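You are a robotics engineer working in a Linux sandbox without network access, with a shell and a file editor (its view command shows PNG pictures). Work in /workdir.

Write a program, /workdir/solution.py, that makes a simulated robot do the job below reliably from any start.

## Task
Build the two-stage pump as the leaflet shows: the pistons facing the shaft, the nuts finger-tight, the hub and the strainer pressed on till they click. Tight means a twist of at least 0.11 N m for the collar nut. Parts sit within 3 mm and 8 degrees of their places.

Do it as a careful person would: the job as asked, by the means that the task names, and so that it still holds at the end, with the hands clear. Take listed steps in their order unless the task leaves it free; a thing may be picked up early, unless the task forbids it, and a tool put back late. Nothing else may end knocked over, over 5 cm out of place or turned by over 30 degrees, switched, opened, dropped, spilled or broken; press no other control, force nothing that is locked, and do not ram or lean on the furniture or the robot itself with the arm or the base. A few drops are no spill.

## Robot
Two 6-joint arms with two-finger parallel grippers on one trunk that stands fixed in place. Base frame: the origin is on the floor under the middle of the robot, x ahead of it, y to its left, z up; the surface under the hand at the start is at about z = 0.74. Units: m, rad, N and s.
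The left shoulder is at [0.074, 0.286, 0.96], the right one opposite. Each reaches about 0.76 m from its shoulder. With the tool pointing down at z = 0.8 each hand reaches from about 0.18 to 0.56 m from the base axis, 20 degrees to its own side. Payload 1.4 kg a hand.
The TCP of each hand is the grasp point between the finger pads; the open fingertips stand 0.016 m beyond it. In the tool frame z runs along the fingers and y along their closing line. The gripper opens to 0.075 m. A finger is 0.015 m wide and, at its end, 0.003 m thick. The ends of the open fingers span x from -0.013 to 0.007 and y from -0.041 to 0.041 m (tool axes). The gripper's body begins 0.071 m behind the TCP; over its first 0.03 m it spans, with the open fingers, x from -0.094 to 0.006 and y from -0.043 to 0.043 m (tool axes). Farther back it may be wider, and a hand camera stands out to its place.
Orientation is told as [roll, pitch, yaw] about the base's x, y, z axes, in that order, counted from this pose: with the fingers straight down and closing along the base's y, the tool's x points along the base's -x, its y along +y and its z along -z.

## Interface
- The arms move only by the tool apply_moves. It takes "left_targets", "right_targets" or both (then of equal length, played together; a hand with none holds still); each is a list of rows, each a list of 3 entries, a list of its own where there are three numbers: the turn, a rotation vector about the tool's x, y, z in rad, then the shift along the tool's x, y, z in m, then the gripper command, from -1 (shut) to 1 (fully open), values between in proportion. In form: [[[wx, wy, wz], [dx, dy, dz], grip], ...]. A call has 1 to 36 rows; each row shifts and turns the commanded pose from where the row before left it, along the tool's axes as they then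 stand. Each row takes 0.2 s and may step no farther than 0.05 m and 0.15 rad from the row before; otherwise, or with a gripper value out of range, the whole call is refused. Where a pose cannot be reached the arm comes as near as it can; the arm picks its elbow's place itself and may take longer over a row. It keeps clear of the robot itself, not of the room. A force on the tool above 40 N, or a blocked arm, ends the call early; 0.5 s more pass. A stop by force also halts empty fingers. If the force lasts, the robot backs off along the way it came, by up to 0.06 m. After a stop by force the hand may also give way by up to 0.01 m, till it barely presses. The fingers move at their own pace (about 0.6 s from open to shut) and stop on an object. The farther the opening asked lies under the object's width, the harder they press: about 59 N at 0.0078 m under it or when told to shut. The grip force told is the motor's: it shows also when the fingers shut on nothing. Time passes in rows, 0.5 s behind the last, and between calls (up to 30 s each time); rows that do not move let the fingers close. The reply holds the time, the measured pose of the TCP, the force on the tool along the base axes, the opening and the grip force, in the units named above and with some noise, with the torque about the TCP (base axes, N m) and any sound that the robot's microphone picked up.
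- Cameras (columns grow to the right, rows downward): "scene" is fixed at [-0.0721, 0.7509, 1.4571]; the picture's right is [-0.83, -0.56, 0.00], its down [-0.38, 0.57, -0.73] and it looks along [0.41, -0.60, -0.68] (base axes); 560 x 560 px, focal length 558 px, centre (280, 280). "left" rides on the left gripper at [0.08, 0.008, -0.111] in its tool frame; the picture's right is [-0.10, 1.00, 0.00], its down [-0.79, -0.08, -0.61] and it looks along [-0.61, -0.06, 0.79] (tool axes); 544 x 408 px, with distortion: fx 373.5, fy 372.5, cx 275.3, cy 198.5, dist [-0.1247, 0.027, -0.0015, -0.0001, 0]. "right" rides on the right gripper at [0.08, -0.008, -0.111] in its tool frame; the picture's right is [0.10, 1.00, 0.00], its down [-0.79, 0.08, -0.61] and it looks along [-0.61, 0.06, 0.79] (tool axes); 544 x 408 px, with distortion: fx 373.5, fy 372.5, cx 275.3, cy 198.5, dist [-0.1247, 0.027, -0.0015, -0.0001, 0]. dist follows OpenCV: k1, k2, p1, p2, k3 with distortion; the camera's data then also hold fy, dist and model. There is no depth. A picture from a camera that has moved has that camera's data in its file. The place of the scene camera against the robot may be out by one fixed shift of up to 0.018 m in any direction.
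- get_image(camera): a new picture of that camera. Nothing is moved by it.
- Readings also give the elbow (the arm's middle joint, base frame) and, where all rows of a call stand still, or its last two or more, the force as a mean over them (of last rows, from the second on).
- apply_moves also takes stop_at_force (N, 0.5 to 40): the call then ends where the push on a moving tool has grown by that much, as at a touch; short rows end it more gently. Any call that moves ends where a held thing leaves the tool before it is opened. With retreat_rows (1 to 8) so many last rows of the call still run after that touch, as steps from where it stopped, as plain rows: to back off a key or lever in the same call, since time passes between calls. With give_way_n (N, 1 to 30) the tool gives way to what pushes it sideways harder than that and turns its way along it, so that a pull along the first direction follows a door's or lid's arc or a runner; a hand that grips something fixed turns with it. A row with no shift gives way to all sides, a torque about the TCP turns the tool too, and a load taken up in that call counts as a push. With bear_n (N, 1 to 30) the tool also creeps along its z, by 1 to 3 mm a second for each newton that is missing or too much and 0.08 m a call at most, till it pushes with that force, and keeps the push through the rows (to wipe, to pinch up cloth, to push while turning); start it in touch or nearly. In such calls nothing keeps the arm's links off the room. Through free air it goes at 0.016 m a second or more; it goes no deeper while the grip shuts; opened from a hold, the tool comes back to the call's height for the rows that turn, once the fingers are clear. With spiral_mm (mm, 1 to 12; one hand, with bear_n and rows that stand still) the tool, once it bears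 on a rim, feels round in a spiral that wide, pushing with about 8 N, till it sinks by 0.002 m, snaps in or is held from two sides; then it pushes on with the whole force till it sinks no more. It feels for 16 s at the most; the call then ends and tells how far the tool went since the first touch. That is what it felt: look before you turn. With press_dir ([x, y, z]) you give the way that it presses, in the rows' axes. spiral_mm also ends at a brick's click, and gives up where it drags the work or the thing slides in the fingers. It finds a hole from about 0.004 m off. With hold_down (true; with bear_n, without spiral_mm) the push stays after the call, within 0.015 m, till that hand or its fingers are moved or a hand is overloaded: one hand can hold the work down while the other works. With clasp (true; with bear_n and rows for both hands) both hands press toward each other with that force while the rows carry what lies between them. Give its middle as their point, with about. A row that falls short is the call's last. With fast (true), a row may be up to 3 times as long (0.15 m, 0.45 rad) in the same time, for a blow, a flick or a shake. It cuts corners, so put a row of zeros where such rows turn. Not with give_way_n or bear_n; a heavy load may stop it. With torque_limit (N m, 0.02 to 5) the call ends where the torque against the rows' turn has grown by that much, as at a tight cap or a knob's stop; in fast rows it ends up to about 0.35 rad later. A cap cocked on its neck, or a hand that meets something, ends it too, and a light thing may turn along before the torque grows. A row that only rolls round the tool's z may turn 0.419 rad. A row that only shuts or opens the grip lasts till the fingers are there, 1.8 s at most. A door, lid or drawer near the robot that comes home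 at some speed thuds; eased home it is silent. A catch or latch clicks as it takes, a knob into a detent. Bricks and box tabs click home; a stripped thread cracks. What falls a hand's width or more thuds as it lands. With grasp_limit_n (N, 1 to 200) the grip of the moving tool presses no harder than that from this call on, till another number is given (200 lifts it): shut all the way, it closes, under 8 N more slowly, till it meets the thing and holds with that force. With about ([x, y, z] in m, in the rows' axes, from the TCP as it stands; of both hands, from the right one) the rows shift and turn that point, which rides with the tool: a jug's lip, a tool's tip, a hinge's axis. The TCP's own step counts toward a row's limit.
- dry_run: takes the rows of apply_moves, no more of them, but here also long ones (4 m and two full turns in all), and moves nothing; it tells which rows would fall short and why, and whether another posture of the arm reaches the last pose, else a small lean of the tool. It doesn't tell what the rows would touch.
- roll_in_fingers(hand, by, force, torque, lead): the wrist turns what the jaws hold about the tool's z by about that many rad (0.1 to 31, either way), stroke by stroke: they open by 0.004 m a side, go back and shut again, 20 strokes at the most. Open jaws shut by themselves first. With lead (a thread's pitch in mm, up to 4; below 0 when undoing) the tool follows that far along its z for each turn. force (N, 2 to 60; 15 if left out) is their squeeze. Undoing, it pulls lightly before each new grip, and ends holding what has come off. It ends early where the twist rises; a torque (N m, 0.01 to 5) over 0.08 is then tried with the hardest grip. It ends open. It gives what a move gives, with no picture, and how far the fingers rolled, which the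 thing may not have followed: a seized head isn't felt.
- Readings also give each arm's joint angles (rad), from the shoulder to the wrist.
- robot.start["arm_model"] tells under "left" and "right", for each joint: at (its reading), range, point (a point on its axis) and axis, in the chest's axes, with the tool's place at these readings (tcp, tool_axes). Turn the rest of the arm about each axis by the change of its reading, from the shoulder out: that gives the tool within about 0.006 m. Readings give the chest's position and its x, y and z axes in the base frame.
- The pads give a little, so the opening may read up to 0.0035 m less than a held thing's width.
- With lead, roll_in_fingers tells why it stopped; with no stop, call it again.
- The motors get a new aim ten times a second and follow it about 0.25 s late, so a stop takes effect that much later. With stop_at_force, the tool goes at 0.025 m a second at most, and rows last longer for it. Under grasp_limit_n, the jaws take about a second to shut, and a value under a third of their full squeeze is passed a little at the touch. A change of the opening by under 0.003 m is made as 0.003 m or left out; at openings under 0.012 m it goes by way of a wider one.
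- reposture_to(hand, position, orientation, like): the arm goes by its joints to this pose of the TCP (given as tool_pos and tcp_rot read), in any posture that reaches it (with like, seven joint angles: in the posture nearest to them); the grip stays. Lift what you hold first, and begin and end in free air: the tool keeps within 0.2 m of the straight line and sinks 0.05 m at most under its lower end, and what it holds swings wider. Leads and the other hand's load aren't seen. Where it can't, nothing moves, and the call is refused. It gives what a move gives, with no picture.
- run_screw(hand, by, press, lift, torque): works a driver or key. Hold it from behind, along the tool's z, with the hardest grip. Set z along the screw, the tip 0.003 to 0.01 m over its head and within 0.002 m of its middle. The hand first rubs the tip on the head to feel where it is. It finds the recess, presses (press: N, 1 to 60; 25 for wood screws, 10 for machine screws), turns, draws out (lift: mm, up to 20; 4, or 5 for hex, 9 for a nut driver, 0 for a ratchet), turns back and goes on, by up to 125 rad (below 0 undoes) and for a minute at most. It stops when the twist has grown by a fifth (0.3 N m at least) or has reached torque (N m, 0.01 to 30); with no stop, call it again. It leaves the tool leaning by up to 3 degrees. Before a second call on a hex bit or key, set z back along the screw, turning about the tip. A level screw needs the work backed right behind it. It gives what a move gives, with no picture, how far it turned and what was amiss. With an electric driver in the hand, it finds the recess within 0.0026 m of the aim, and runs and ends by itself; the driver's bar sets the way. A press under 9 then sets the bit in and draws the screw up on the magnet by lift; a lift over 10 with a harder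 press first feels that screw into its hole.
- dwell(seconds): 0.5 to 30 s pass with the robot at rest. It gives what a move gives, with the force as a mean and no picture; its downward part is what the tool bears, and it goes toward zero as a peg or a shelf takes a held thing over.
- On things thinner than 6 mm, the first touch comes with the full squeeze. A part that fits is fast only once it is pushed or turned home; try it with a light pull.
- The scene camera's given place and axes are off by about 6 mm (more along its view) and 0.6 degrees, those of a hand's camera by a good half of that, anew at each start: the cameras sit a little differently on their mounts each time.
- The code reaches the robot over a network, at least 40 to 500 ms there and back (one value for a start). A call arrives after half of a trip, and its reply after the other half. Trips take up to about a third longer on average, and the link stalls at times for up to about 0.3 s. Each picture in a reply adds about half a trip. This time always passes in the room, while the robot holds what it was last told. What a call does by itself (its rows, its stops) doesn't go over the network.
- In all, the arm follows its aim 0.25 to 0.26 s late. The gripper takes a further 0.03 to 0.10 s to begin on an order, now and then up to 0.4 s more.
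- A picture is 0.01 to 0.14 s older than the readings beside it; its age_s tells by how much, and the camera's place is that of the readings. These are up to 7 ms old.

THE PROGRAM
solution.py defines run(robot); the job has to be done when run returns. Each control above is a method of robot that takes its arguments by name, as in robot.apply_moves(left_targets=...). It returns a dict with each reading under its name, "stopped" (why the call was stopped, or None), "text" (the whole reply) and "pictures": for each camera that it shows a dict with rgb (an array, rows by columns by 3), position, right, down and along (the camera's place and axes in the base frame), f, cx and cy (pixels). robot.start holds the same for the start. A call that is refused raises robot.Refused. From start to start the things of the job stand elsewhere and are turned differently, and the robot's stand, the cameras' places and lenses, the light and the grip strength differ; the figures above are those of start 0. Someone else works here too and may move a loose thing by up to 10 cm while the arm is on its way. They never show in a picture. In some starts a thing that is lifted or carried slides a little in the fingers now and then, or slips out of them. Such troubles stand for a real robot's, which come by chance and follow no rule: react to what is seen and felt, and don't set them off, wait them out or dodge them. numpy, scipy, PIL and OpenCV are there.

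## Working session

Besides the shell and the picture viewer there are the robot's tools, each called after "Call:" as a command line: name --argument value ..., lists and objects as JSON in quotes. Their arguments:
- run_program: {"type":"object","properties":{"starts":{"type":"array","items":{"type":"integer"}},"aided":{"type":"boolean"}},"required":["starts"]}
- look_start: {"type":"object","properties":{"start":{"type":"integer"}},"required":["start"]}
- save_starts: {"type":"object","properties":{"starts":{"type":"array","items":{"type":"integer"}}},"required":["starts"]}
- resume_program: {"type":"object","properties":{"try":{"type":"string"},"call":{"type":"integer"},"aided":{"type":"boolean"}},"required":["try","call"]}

Start 0 reads:
time_s: 0.0
left_tool_pos: [0.2672, 0.0618, 0.9969]
left_tcp_rot: [0.002, -0.007, -0.005]
left_wrist_force: [-0.7, 0.9, 0.0]
left_wrist_torque: [-0.01, 0.02, 0.01]
left_opening: 0.075
left_grip_force: 0.1
left_joint angles: [0.761, 0.284, 0.0, 1.431, 1.422, 1.576, 0.756]
left_elbow: [0.1281, 0.235, 1.213]
right_tool_pos: [0.2781, -0.1848, 1.024]
right_tcp_rot: [0.007, 0.0, 0.003]
right_wrist_force: [-0.6, 0.0, -0.4]
right_wrist_torque: [-0.02, -0.03, 0.0]
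right_opening: 0.075
right_grip_force: 0.1
right_joint angles: [0.412, 0.063, 0.0, 1.585, 1.491, 1.564, 0.408]
right_elbow: [0.0941, -0.2851, 1.2229]
chest position: [0.0001, -0.0, 0.9602]
chest axes: [[1.0, -0.0002, 0.0], [0.0002, 1.0, 0.0], [0.0, 0.0, 1.0]]
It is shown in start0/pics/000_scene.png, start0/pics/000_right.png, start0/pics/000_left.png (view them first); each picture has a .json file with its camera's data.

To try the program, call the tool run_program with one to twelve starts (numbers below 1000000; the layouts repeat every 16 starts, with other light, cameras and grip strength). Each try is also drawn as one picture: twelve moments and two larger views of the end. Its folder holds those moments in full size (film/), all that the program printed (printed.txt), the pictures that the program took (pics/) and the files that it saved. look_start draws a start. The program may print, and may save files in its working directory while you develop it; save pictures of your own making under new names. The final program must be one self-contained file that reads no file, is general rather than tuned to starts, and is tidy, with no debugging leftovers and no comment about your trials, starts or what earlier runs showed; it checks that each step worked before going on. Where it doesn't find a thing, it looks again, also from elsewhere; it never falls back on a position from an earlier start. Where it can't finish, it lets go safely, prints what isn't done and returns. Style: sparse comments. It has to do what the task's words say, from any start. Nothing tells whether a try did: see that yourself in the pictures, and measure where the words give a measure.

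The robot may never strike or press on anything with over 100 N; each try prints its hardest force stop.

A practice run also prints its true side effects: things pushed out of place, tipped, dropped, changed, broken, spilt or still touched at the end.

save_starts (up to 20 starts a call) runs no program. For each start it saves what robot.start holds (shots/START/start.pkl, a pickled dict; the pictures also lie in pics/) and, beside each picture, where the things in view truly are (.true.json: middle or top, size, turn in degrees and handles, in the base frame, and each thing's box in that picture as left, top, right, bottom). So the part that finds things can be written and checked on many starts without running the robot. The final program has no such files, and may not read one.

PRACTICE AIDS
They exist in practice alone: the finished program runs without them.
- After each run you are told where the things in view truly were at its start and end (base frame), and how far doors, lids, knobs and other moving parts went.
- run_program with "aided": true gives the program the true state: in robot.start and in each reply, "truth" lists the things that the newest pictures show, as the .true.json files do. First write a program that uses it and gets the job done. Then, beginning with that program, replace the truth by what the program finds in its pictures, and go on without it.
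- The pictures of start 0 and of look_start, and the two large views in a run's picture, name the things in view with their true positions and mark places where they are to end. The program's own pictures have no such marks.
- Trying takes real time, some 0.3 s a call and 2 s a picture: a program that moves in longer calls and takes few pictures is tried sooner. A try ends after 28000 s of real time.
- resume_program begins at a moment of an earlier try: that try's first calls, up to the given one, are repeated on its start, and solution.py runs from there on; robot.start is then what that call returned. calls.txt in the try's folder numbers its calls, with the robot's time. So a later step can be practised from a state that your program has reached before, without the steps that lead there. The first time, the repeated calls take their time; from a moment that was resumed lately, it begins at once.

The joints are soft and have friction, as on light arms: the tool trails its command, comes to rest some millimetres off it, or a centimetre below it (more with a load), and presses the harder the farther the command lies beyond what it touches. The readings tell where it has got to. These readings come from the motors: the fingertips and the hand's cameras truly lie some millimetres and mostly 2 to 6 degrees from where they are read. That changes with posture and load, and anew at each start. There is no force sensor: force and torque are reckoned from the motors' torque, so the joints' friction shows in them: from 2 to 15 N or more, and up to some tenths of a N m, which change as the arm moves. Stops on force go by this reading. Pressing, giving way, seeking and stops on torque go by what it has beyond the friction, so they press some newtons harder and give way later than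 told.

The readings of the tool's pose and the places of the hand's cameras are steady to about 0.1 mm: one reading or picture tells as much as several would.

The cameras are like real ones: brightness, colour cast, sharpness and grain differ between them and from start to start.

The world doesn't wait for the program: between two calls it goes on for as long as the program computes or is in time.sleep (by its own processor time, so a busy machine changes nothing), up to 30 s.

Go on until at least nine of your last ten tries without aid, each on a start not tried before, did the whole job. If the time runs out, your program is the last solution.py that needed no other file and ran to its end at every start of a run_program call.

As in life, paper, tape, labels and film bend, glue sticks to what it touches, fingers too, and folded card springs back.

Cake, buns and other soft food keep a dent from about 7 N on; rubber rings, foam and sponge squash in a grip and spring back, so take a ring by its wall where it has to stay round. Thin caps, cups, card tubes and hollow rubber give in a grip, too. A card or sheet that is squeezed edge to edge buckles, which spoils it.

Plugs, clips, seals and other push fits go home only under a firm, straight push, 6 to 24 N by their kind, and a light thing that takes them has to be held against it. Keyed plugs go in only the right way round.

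```bash
cd /workdir; ls -laR . | head -50; cat start0/pics/*.json; nproc; free -g
```

```text
.:
total 16
drwxr-xr-x  4 agent agent 4096 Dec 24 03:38 .
drwxr-xr-x 22 root  root  4096 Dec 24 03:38 ..
drwxr-xr-x  2 agent agent 4096 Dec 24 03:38 pics
drwxr-xr-x  3 agent agent 4096 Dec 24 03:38 start0

./pics:
total 8
drwxr-xr-x 2 agent agent 4096 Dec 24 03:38 .
drwxr-xr-x 4 agent agent 4096 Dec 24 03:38 ..

./start0:
total 12
drwxr-xr-x 3 agent agent 4096 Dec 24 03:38 .
drwxr-xr-x 4 agent agent 4096 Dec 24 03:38 ..
drwxr-xr-x 2 agent agent 4096 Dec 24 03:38 pics

./start0/pics:
total 1084
drwxr-xr-x 2 agent agent   4096 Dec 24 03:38 .
drwxr-xr-x 3 agent agent   4096 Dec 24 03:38 ..
-rw-r--r-- 1 agent agent    277 Jan  1  1970 000_left.json
-rw-r--r-- 1 agent agent 290645 Jan  1  1970 000_left.png
-rw-r--r-- 1 agent agent    277 Jan  1  1970 000_right.json
-rw-r--r-- 1 agent agent 320248 Jan  1  1970 000_right.png
-rw-r--r-- 1 agent agent    200 Jan  1  1970 000_scene.json
-rw-r--r-- 1 agent agent 471339 Jan  1  1970 000_scene.png
{"position": [0.1859, 0.0707, 1.1073], "right": [0.1033, 0.9946, 0.002], "down": [0.7831, -0.0826, 0.6164], "along": [0.6133, -0.0621, -0.7874], "f": 373.5, "cx": 275.3, "cy": 198.5, "fy": 372.5, "dist": [-0.1247, 0.027, -0.0015, -0.0001, 0], "model": "radial", "age_s": 0.038}{"position": [0.1972, -0.1933, 1.1342], "right": [-0.1004, 0.9949, 0.0074], "down": [0.7876, 0.0749, 0.6116], "along": [0.608, 0.0672, -0.7912], "f": 373.5, "cx": 275.3, "cy": 198.5, "fy": 372.5, "dist": [-0.1247, 0.027, -0.0015, -0.0001, 0], "model": "radial", "age_s": 0.045}{"position": [-0.0721, 0.7509, 1.4571], "right": [-0.8277, -0.5611, 0.0], "down": [-0.3833, 0.5655, -0.7303], "along": [0.4098, -0.6045, -0.6832], "f": 558.4, "cx": 280.0, "cy": 280.0, "age_s": 0.087}2
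               total        used        free      shared  buff/cache   available
Mem:               3           0           3           0           0           3
Swap:              0           0           0
```

View /workdir/start0/pics/000_scene.png

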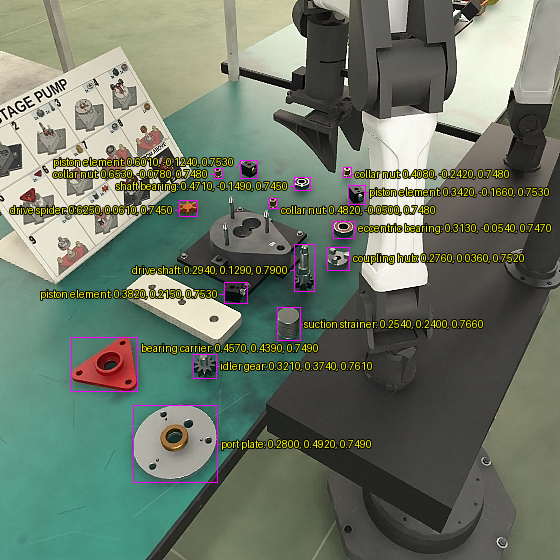

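View /workdir/start0/pics/000_right.png

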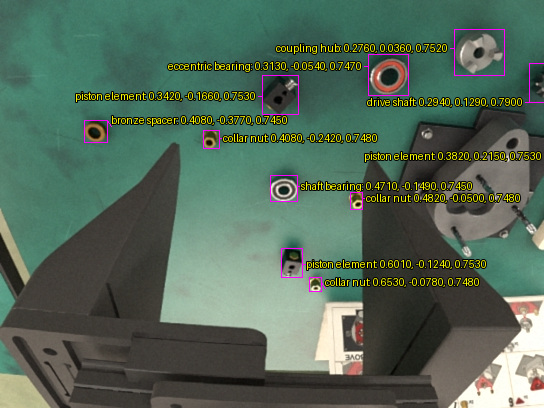

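View /workdir/start0/pics/000_left.png

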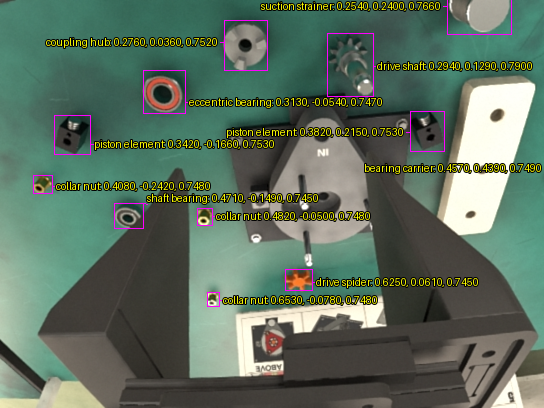

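Call:
save_starts --starts '[0,1,2,3,4,5,6,7,8,9,10,11,12,13,14,15]'

```text
shots/0: start.pkl, pics/000_scene.true.json, pics/000_right.true.json, pics/000_left.true.json
shots/1: start.pkl, pics/000_scene.true.json, pics/000_right.true.json, pics/000_left.true.json
shots/2: start.pkl, pics/000_scene.true.json, pics/000_right.true.json, pics/000_left.true.json
shots/3: start.pkl, pics/000_scene.true.json, pics/000_right.true.json, pics/000_left.true.json
shots/4: start.pkl, pics/000_scene.true.json, pics/000_right.true.json, pics/000_left.true.json
shots/5: start.pkl, pics/000_scene.true.json, pics/000_right.true.json, pics/000_left.true.json
shots/6: start.pkl, pics/000_scene.true.json, pics/000_right.true.json, pics/000_left.true.json
shots/7: start.pkl, pics/000_scene.true.json, pics/000_right.true.json, pics/000_left.true.json
shots/8: start.pkl, pics/000_scene.true.json, pics/000_right.true.json, pics/000_left.true.json
shots/9: start.pkl, pics/000_scene.true.json, pics/000_right.true.json, pics/000_left.true.json
shots/10: start.pkl, pics/000_scene.true.json, pics/000_right.true.json, pics/000_left.true.json
shots/11: start.pkl, pics/000_scene.true.json, pics/000_right.true.json, pics/000_left.true.json
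shots/12: start.pkl, pics/000_scene.true.json, pics/000_right.true.json, pics/000_left.true.json
shots/13: start.pkl, pics/000_scene.true.json, pics/000_right.true.json, pics/000_left.true.json
shots/14: start.pkl, pics/000_scene.true.json, pics/000_right.true.json, pics/000_left.true.json
shots/15: start.pkl, pics/000_scene.true.json, pics/000_right.true.json, pics/000_left.true.json
```

Call:
look_start --start 1

```text
time_s: 0.0
left_tool_pos: [0.2644, 0.0727, 0.9969]
left_tcp_rot: [0.0, -0.005, -0.003]
left_wrist_force: [-0.4, -0.3, -0.3]
left_wrist_torque: [0.02, 0.0, -0.02]
left_opening: 0.075
left_grip_force: 0.0
left_joint angles: [0.744, 0.246, 0.0, 1.478, 1.414, 1.574, 0.74]
left_elbow: [0.1221, 0.2433, 1.2159]
right_tool_pos: [0.3329, -0.2117, 0.9972]
right_tcp_rot: [0.007, -0.002, 0.003]
right_wrist_force: [-0.5, -0.2, -0.8]
right_wrist_torque: [0.01, 0.0, -0.02]
right_opening: 0.075
right_grip_force: 0.0
right_joint angles: [0.269, 0.216, 0.0, 1.517, 1.405, 1.566, 0.265]
right_elbow: [0.1341, -0.28, 1.2178]
chest position: [-0.0001, -0.0001, 0.9598]
chest axes: [[1.0, -0.0002, 0.0], [0.0002, 1.0, 0.0], [0.0, 0.0, 1.0]]
pictures: runs/002_start1/pics/000_scene.png, runs/002_start1/pics/000_right.png, runs/002_start1/pics/000_left.png
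```

```bash
cd /workdir; ls; ls shots/0 shots/0/pics runs runs/*; cat shots/0/pics/000_scene.true.json; echo; python3 -c "
import pickle
d=pickle.load(open('shots/0/start.pkl','rb'))
for k,v in d.items():
    if k=='pictures':
        for c,p in v.items():
            print(c,{a:(b.shape if a=='rgb' else b) for a,b in p.items()})
    else: print(k,v)
"
```

```text
pics
runs
shots
start0
runs:
002_start1

runs/002_start1:
pics

shots/0:
pics
start.pkl

shots/0/pics:
000_left.json
000_left.png
000_left.true.json
000_right.json
000_right.png
000_right.true.json
000_scene.json
000_scene.png
000_scene.true.json
{"time_s": 0.0, "things": [{"name": "drive shaft", "centre": [0.294, 0.129, 0.79], "size": [0.036, 0.034, 0.1], "yaw": 65.0, "tilt": 0, "foot_top_z": [0.74, 0.84], "box": [294, 244, 314, 291]}, {"name": "idler gear", "centre": [0.321, 0.374, 0.761], "size": [0.036, 0.034, 0.042], "yaw": 130.0, "tilt": 0, "foot_top_z": [0.74, 0.781], "box": [193, 354, 216, 378]}, {"name": "port plate", "centre": [0.28, 0.492, 0.749], "size": [0.116, 0.116, 0.018], "yaw": -88.0, "tilt": 0, "foot_top_z": [0.74, 0.758], "box": [133, 405, 217, 482]}, {"name": "eccentric bearing", "centre": [0.313, -0.054, 0.747], "size": [0.04, 0.04, 0.014], "yaw": 33.0, "tilt": 0, "foot_top_z": [0.74, 0.754], "box": [333, 221, 354, 238]}, {"name": "piston element", "centre": [0.382, 0.215, 0.753], "size": [0.039, 0.024, 0.026], "yaw": 21.0, "tilt": 0, "foot_top_z": [0.74, 0.766], "box": [224, 282, 247, 303]}, {"name": "piston element", "centre": [0.342, -0.166, 0.753], "size": [0.039, 0.024, 0.026], "yaw": -36.0, "tilt": 0, "foot_top_z": [0.74, 0.766], "box": [348, 185, 365, 204]}, {"name": "piston element", "centre": [0.601, -0.124, 0.753], "size": [0.039, 0.024, 0.026], "yaw": 172.0, "tilt": 0, "foot_top_z":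 [0.74, 0.766], "box": [240, 160, 257, 178]}, {"name": "bearing carrier", "centre": [0.457, 0.439, 0.749], "size": [0.096, 0.106, 0.019], "yaw": 111.0, "tilt": 0, "foot_top_z": [0.74, 0.759], "box": [71, 337, 137, 391]}, {"name": "shaft bearing", "centre": [0.471, -0.149, 0.745], "size": [0.035, 0.035, 0.011], "yaw": -145.0, "tilt": 0, "foot_top_z": [0.74, 0.751], "box": [294, 177, 310, 190]}, {"name": "bronze spacer", "centre": [0.408, -0.377, 0.745], "size": [0.024, 0.024, 0.01], "yaw": 14.0, "tilt": 0, "foot_top_z": [0.74, 0.75]}, {"name": "drive spider", "centre": [0.625, 0.061, 0.745], "size": [0.037, 0.04, 0.011], "yaw": 163.0, "tilt": 0, "foot_top_z": [0.74, 0.751], "box": [179, 200, 197, 216]}, {"name": "collar nut", "centre": [0.482, -0.05, 0.748], "size": [0.018, 0.018, 0.016], "yaw": 54.0, "tilt": 0, "foot_top_z": [0.74, 0.756], "box": [269, 198, 277, 208]}, {"name": "collar nut", "centre": [0.408, -0.242, 0.748], "size": [0.018, 0.018, 0.016], "yaw": 174.0, "tilt": 0, "foot_top_z": [0.74, 0.756], "box": [343, 167, 351, 177]}, {"name": "collar nut", "centre": [0.653, -0.078, 0.748], "size": [0.018, 0.018, 0.016], "yaw": 11.0, "tilt": 0, "foot_top_z": [0.74, 0.756], "box": [214, 168, 222, 178]}, {"name": "coupling hub", "centre": [0.276, 0.036, 0.752], "size": [0.04, 0.04, 0.025], "yaw": 98.0, "tilt": 0, "foot_top_z": [0.74, 0.765], "box": [327, 247, 349, 270]}, {"name": "suction strainer", "centre": [0.254, 0.24, 0.766], "size": [0.036, 0.036, 0.052], "yaw": -84.0, "tilt": 0, "foot_top_z": [0.74, 0.792], "box": [277, 307, 300, 340]}]}
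stopped None
text time_s: 0.0
left_tool_pos: [0.2672, 0.0618, 0.9969]
left_tcp_rot: [0.002, -0.007, -0.005]
left_wrist_force: [-0.7, 0.9, 0.0]
left_wrist_torque: [-0.01, 0.02, 0.01]
left_opening: 0.075
left_grip_force: 0.1
left_joint angles: [0.761, 0.284, 0.0, 1.431, 1.422, 1.576, 0.756]
left_elbow: [0.1281, 0.235, 1.213]
right_tool_pos: [0.2781, -0.1848, 1.024]
right_tcp_rot: [0.007, 0.0, 0.003]
right_wrist_force: [-0.6, 0.0, -0.4]
right_wrist_torque: [-0.02, -0.03, 0.0]
right_opening: 0.075
right_grip_force: 0.1
right_joint angles: [0.412, 0.063, 0.0, 1.585, 1.491, 1.564, 0.408]
right_elbow: [0.0941, -0.2851, 1.2229]
chest position: [0.0001, -0.0, 0.9602]
chest axes: [[1.0, -0.0002, 0.0], [0.0002, 1.0, 0.0], [0.0, 0.0, 1.0]]
time_s 0.0
left_tool_pos [0.2672, 0.0618, 0.9969]
left_tcp_rot [0.002, -0.007, -0.005]
left_wrist_force [-0.7, 0.9, 0.0]
left_wrist_torque [-0.01, 0.02, 0.01]
left_opening 0.075
left_grip_force 0.1
left_joint angles [0.761, 0.284, 0.0, 1.431, 1.422, 1.576, 0.756]
left_elbow [0.1281, 0.235, 1.213]
right_tool_pos [0.2781, -0.1848, 1.024]
right_tcp_rot [0.007, 0.0, 0.003]
right_wrist_force [-0.6, 0.0, -0.4]
right_wrist_torque [-0.02, -0.03, 0.0]
right_opening 0.075
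right_grip_force 0.1
right_joint angles [0.412, 0.063, 0.0, 1.585, 1.491, 1.564, 0.408]
right_elbow [0.0941, -0.2851, 1.2229]
chest position [0.0001, -0.0, 0.9602]
chest axes [[1.0, -0.0002, 0.0], [0.0002, 1.0, 0.0], [0.0, 0.0, 1.0]]
scene {'position': array([-0.0721,  0.7509,  1.4571]), 'right': array([-0.8277, -0.5611,  0.    ]), 'down': array([-0.3833,  0.5655, -0.7303]), 'along': array([ 0.4098, -0.6045, -0.6832]), 'f': 558.4, 'cx': 280.0, 'cy': 280.0, 'age_s': 0.087, 'rgb': (560, 560, 3)}
right {'position': array([ 0.1972, -0.1933,  1.1342]), 'right': array([-0.1004,  0.9949,  0.0074]), 'down': array([0.7876, 0.0749, 0.6116]), 'along': array([ 0.608 ,  0.0672, -0.7912]), 'f': 373.5, 'cx': 275.3, 'cy': 198.5, 'fy': 372.5, 'dist': array([-1.247e-01,  2.700e-02, -1.500e-03, -1.000e-04,  0.000e+00]), 'model': 'radial', 'age_s': 0.045, 'rgb': (408, 544, 3)}
left {'position': array([0.1859, 0.0707, 1.1073]), 'right': array([0.1033, 0.9946, 0.002 ]), 'down': array([ 0.7831, -0.0826,  0.6164]), 'along': array([ 0.6133, -0.0621, -0.7874]), 'f': 373.5, 'cx': 275.3, 'cy': 198.5, 'fy': 372.5, 'dist': array([-1.247e-01,  2.700e-02, -1.500e-03, -1.000e-04,  0.000e+00]), 'model': 'radial', 'age_s': 0.038, 'rgb': (408, 544, 3)}
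arm_model {'left': {'at': [0.76131, 0.28484, 0.0, 1.43047, 1.42209, 1.57603, 0.75555], 'range': [[-2.58309, 3.01942], [-1.53589, 2.05949], [0.0, 0.0], [0.03491, 3.05433], [-1.53589, 1.53589], [0.03491, 3.10669], [-2.05949, 2.05949]], 'point': [[0.06, 0.3, -0.0409], [0.0745, 0.2862, 0.0], [0.0745, 0.2862, 0.0], [0.1281, 0.235, 0.2534], [0.3099, 0.0618, 0.2775], [0.3387, 0.0343, 0.2037], [0.3104, 0.0616, 0.1682]], 'axis': [[0.0, 0.0, -1.0], [0.6899, 0.7239, 0.0], [0.0, 0.0, 0.0], [0.6899, 0.7239, 0.0], [0.6899, 0.7239, 0.0], [0.7239, -0.6899, 0.0043], [-0.0068, -0.0009, 1.0]], 'slides': [False, False, False, False, False, False, False], 'tcp': [0.2673, 0.062, 0.0369], 'tool_axes': [[-1.0, 0.0058, -0.0068], [0.0058, 1.0, 0.0009], [0.0068, 0.0009, -1.0]]}, 'right': {'at': [0.41155, 0.0637, 0.0, 1.58511, 1.49016, 1.56451, 0.40841], 'range': [[-2.58309, 3.01942], [-1.53589, 2.05949], [0.0, 0.0], [0.03491, 3.05433], [-1.53589, 1.53589], [0.03491, 3.10669], [-2.05949, 2.05949]], 'point': [[0.06, -0.3, -0.0409], [0.0783, -0.292, 0.0], [0.0783, -0.292, 0.0], [0.0937, -0.2853, 0.2635], [0.3219, -0.1857, 0.3042], [0.3583, -0.1698, 0.2303], [0.3221, -0.1854, 0.1949]], 'axis': [[0.0, 0.0, 1.0], [-0.4, 0.9165, 0.0], [0.0, 0.0, 0.0], [-0.4, 0.9165, 0.0], [-0.4, 0.9165, 0.0], [-0.9165, -0.4, -0.0028], [0.0001, 0.0068, -1.0]], 'slides': [False, False, False, False, False, False, False], 'tcp': [0.2781, -0.1846, 0.0639], 'tool_axes': [[-1.0, -0.0031, -0.0001], [-0.0031, 1.0, 0.0068], [0.0001, 0.0068, -1.0]]}}
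```

View /workdir/runs/002_start1/pics/000_scene.png

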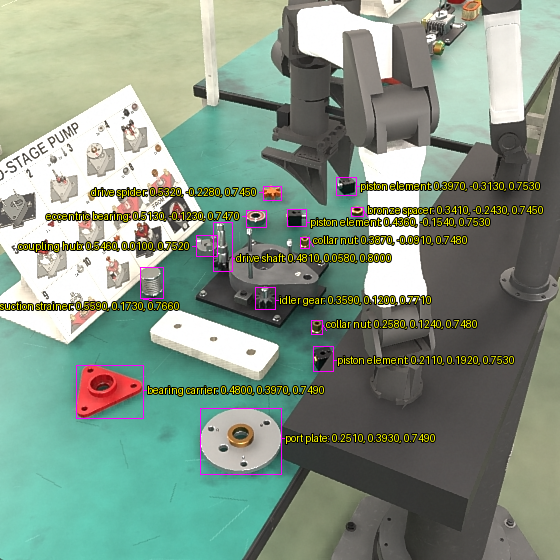

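```bash
cd /workdir; mkdir -p tmp; cat > tmp/mont.py <<'E'
import pickle, numpy as np, json
from PIL import Image
ims=[]
for s in range(16):
    d=pickle.load(open(f'shots/{s}/start.pkl','rb'))
    ims.append(d['pictures']['scene']['rgb'])
    p=d['pictures']
    print(s, d['left_tool_pos'], d['right_tool_pos'], p['scene']['position'], p['scene']['along'], p['scene']['f'], p['left']['f'], p['left']['dist'], p['left']['rgb'].shape, d['chest position'])
for k in range(4):
    a=np.vstack([np.hstack(ims[4*k:4*k+2]),np.hstack(ims[4*k+2:4*k+4])])
    Image.fromarray(a).resize((1600,1600),Image.LANCZOS).save(f'tmp/m{k}.png')
E
python3 tmp/mont.py; python3 -c "import cv2, scipy, numpy; print(cv2.__version__, scipy.__version__, numpy.__version__)"; pip list 2>/dev/null; which gcc g++ cc
```

```text
0 [0.2672, 0.0618, 0.9969] [0.2781, -0.1848, 1.024] [-0.0721  0.7509  1.4571] [ 0.4098 -0.6045 -0.6832] 558.4 373.5 [-1.247e-01  2.700e-02 -1.500e-03 -1.000e-04  0.000e+00] (408, 544, 3) [0.0001, -0.0, 0.9602]
1 [0.2644, 0.0727, 0.9969] [0.3329, -0.2117, 0.9972] [-0.1517  1.0087  1.6011] [ 0.3689 -0.6963 -0.6156] 769.3 373.5 [-1.247e-01  2.700e-02 -1.500e-03 -1.000e-04  0.000e+00] (408, 544, 3) [-0.0001, -0.0001, 0.9598]
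2 [0.2598, 0.0833, 0.9972] [0.3043, -0.1388, 0.9977] [0.202  0.9844 1.7787] [ 0.2015 -0.6607 -0.7231] 769.3 373.5 [-1.247e-01  2.700e-02 -1.500e-03 -1.000e-04  0.000e+00] (408, 544, 3) [-0.0, -0.0001, 0.96]
3 [0.3068, 0.131, 0.9973] [0.2587, -0.4603, 0.9953] [ 0.1985 -0.1102  1.8391] [ 0.251   0.0957 -0.9632] 585.7 373.5 [-1.247e-01  2.700e-02 -1.500e-03 -1.000e-04  0.000e+00] (408, 544, 3) [-0.0001, 0.0001, 0.9602]
4 [0.2579, 0.0892, 0.9974] [0.2551, -0.4641, 1.0168] [ 0.157  -0.4655  2.1187] [ 0.1412  0.3402 -0.9297] 763.4 373.5 [-1.247e-01  2.700e-02 -1.500e-03 -1.000e-04  0.000e+00] (408, 544, 3) [0.0001, 0.0001, 0.96]
5 [0.2948, 0.4036, 0.9948] [0.3148, -0.2381, 0.9971] [-0.2171  1.0417  2.2115] [ 0.3049 -0.5419 -0.7832] 769.3 373.5 [-1.247e-01  2.700e-02 -1.500e-03 -1.000e-04  0.000e+00] (408, 544, 3) [-0.0001, 0.0, 0.9601]
6 [0.2693, 0.0515, 0.9968] [0.3212, -0.2293, 0.9972] [ 0.1639 -1.3947  1.7421] [ 0.175   0.8211 -0.5433] 769.3 373.5 [-1.247e-01  2.700e-02 -1.500e-03 -1.000e-04  0.000e+00] (408, 544, 3) [0.0, -0.0002, 0.9602]
7 [0.3077, 0.301, 0.9969] [0.3088, -0.4008, 0.9967] [-0.118   0.5032  1.9519] [ 0.4049 -0.3916 -0.8263] 769.3 373.5 [-1.247e-01  2.700e-02 -1.500e-03 -1.000e-04  0.000e+00] (408, 544, 3) [-0.0001, 0.0, 0.9601]
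8 [0.2969, 0.1543, 0.997] [0.3044, -0.1386, 0.9977] [ 0.0653 -0.7247  1.0748] [ 0.475   0.8458 -0.2428] 663.4 373.5 [-1.247e-01  2.700e-02 -1.500e-03 -1.000e-04  0.000e+00] (408, 544, 3) [-0.0001, 0.0, 0.96]
9 [0.3062, 0.1327, 0.9974] [0.3102, -0.1255, 0.9971] [ 0.1244 -0.9024  1.6576] [ 0.1724  0.7334 -0.6576] 712.8 373.5 [-1.247e-01  2.700e-02 -1.500e-03 -1.000e-04  0.000e+00] (408, 544, 3) [0.0001, 0.0, 0.96]
10 [0.2604, 0.0845, 0.997] [0.2991, -0.149, 0.9973] [0.0345 1.2486 2.1482] [ 0.2477 -0.6193 -0.7451] 769.3 373.5 [-1.247e-01  2.700e-02 -1.500e-03 -1.000e-04  0.000e+00] (408, 544, 3) [-0.0001, 0.0001, 0.96]
11 [0.2734, 0.0261, 0.9972] [0.3275, -0.22, 0.9971] [ 0.235  -0.7952  1.3839] [ 0.1423  0.7422 -0.6549] 659.7 373.5 [-1.247e-01  2.700e-02 -1.500e-03 -1.000e-04  0.000e+00] (408, 544, 3) [0.0001, -0.0001, 0.96]
12 [0.2828, 0.4296, 0.9945] [0.298, -0.1503, 0.9973] [ 0.3444 -0.5887  1.6947] [ 0.0899  0.4699 -0.8781] 595.8 373.5 [-1.247e-01  2.700e-02 -1.500e-03 -1.000e-04  0.000e+00] (408, 544, 3) [-0.0001, 0.0001, 0.9601]
13 [0.2666, 0.0583, 0.9972] [0.3021, -0.2543, 0.997] [0.0354 0.8418 1.4566] [ 0.2998 -0.6716 -0.6776] 538.1 373.5 [-1.247e-01  2.700e-02 -1.500e-03 -1.000e-04  0.000e+00] (408, 544, 3) [-0.0001, -0.0, 0.96]
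14 [0.2757, 0.4366, 0.9942] [0.2732, -0.1916, 1.0298] [-0.0047  0.1222  1.8574] [ 0.2871 -0.0295 -0.9574] 696.0 373.5 [-1.247e-01  2.700e-02 -1.500e-03 -1.000e-04  0.000e+00] (408, 544, 3) [-0.0, 0.0, 0.9602]
15 [0.3072, 0.2993, 0.9973] [0.3073, -0.4556, 0.9967] [-0.0724  0.4088  1.6398] [ 0.4271 -0.4178 -0.8019] 561.1 373.5 [-1.247e-01  2.700e-02 -1.500e-03 -1.000e-04  0.000e+00] (408, 544, 3) [0.0001, 0.0, 0.96]
4.12.0 1.16.1 2.3.5which: no gcc in (/usr/local/sbin:/usr/local/bin:/usr/sbin:/usr/bin:/sbin:/bin)
which: no g++ in (/usr/local/sbin:/usr/local/bin:/usr/sbin:/usr/bin:/sbin:/bin)
which: no cc in (/usr/local/sbin:/usr/local/bin:/usr/sbin:/usr/bin:/sbin:/bin)
```

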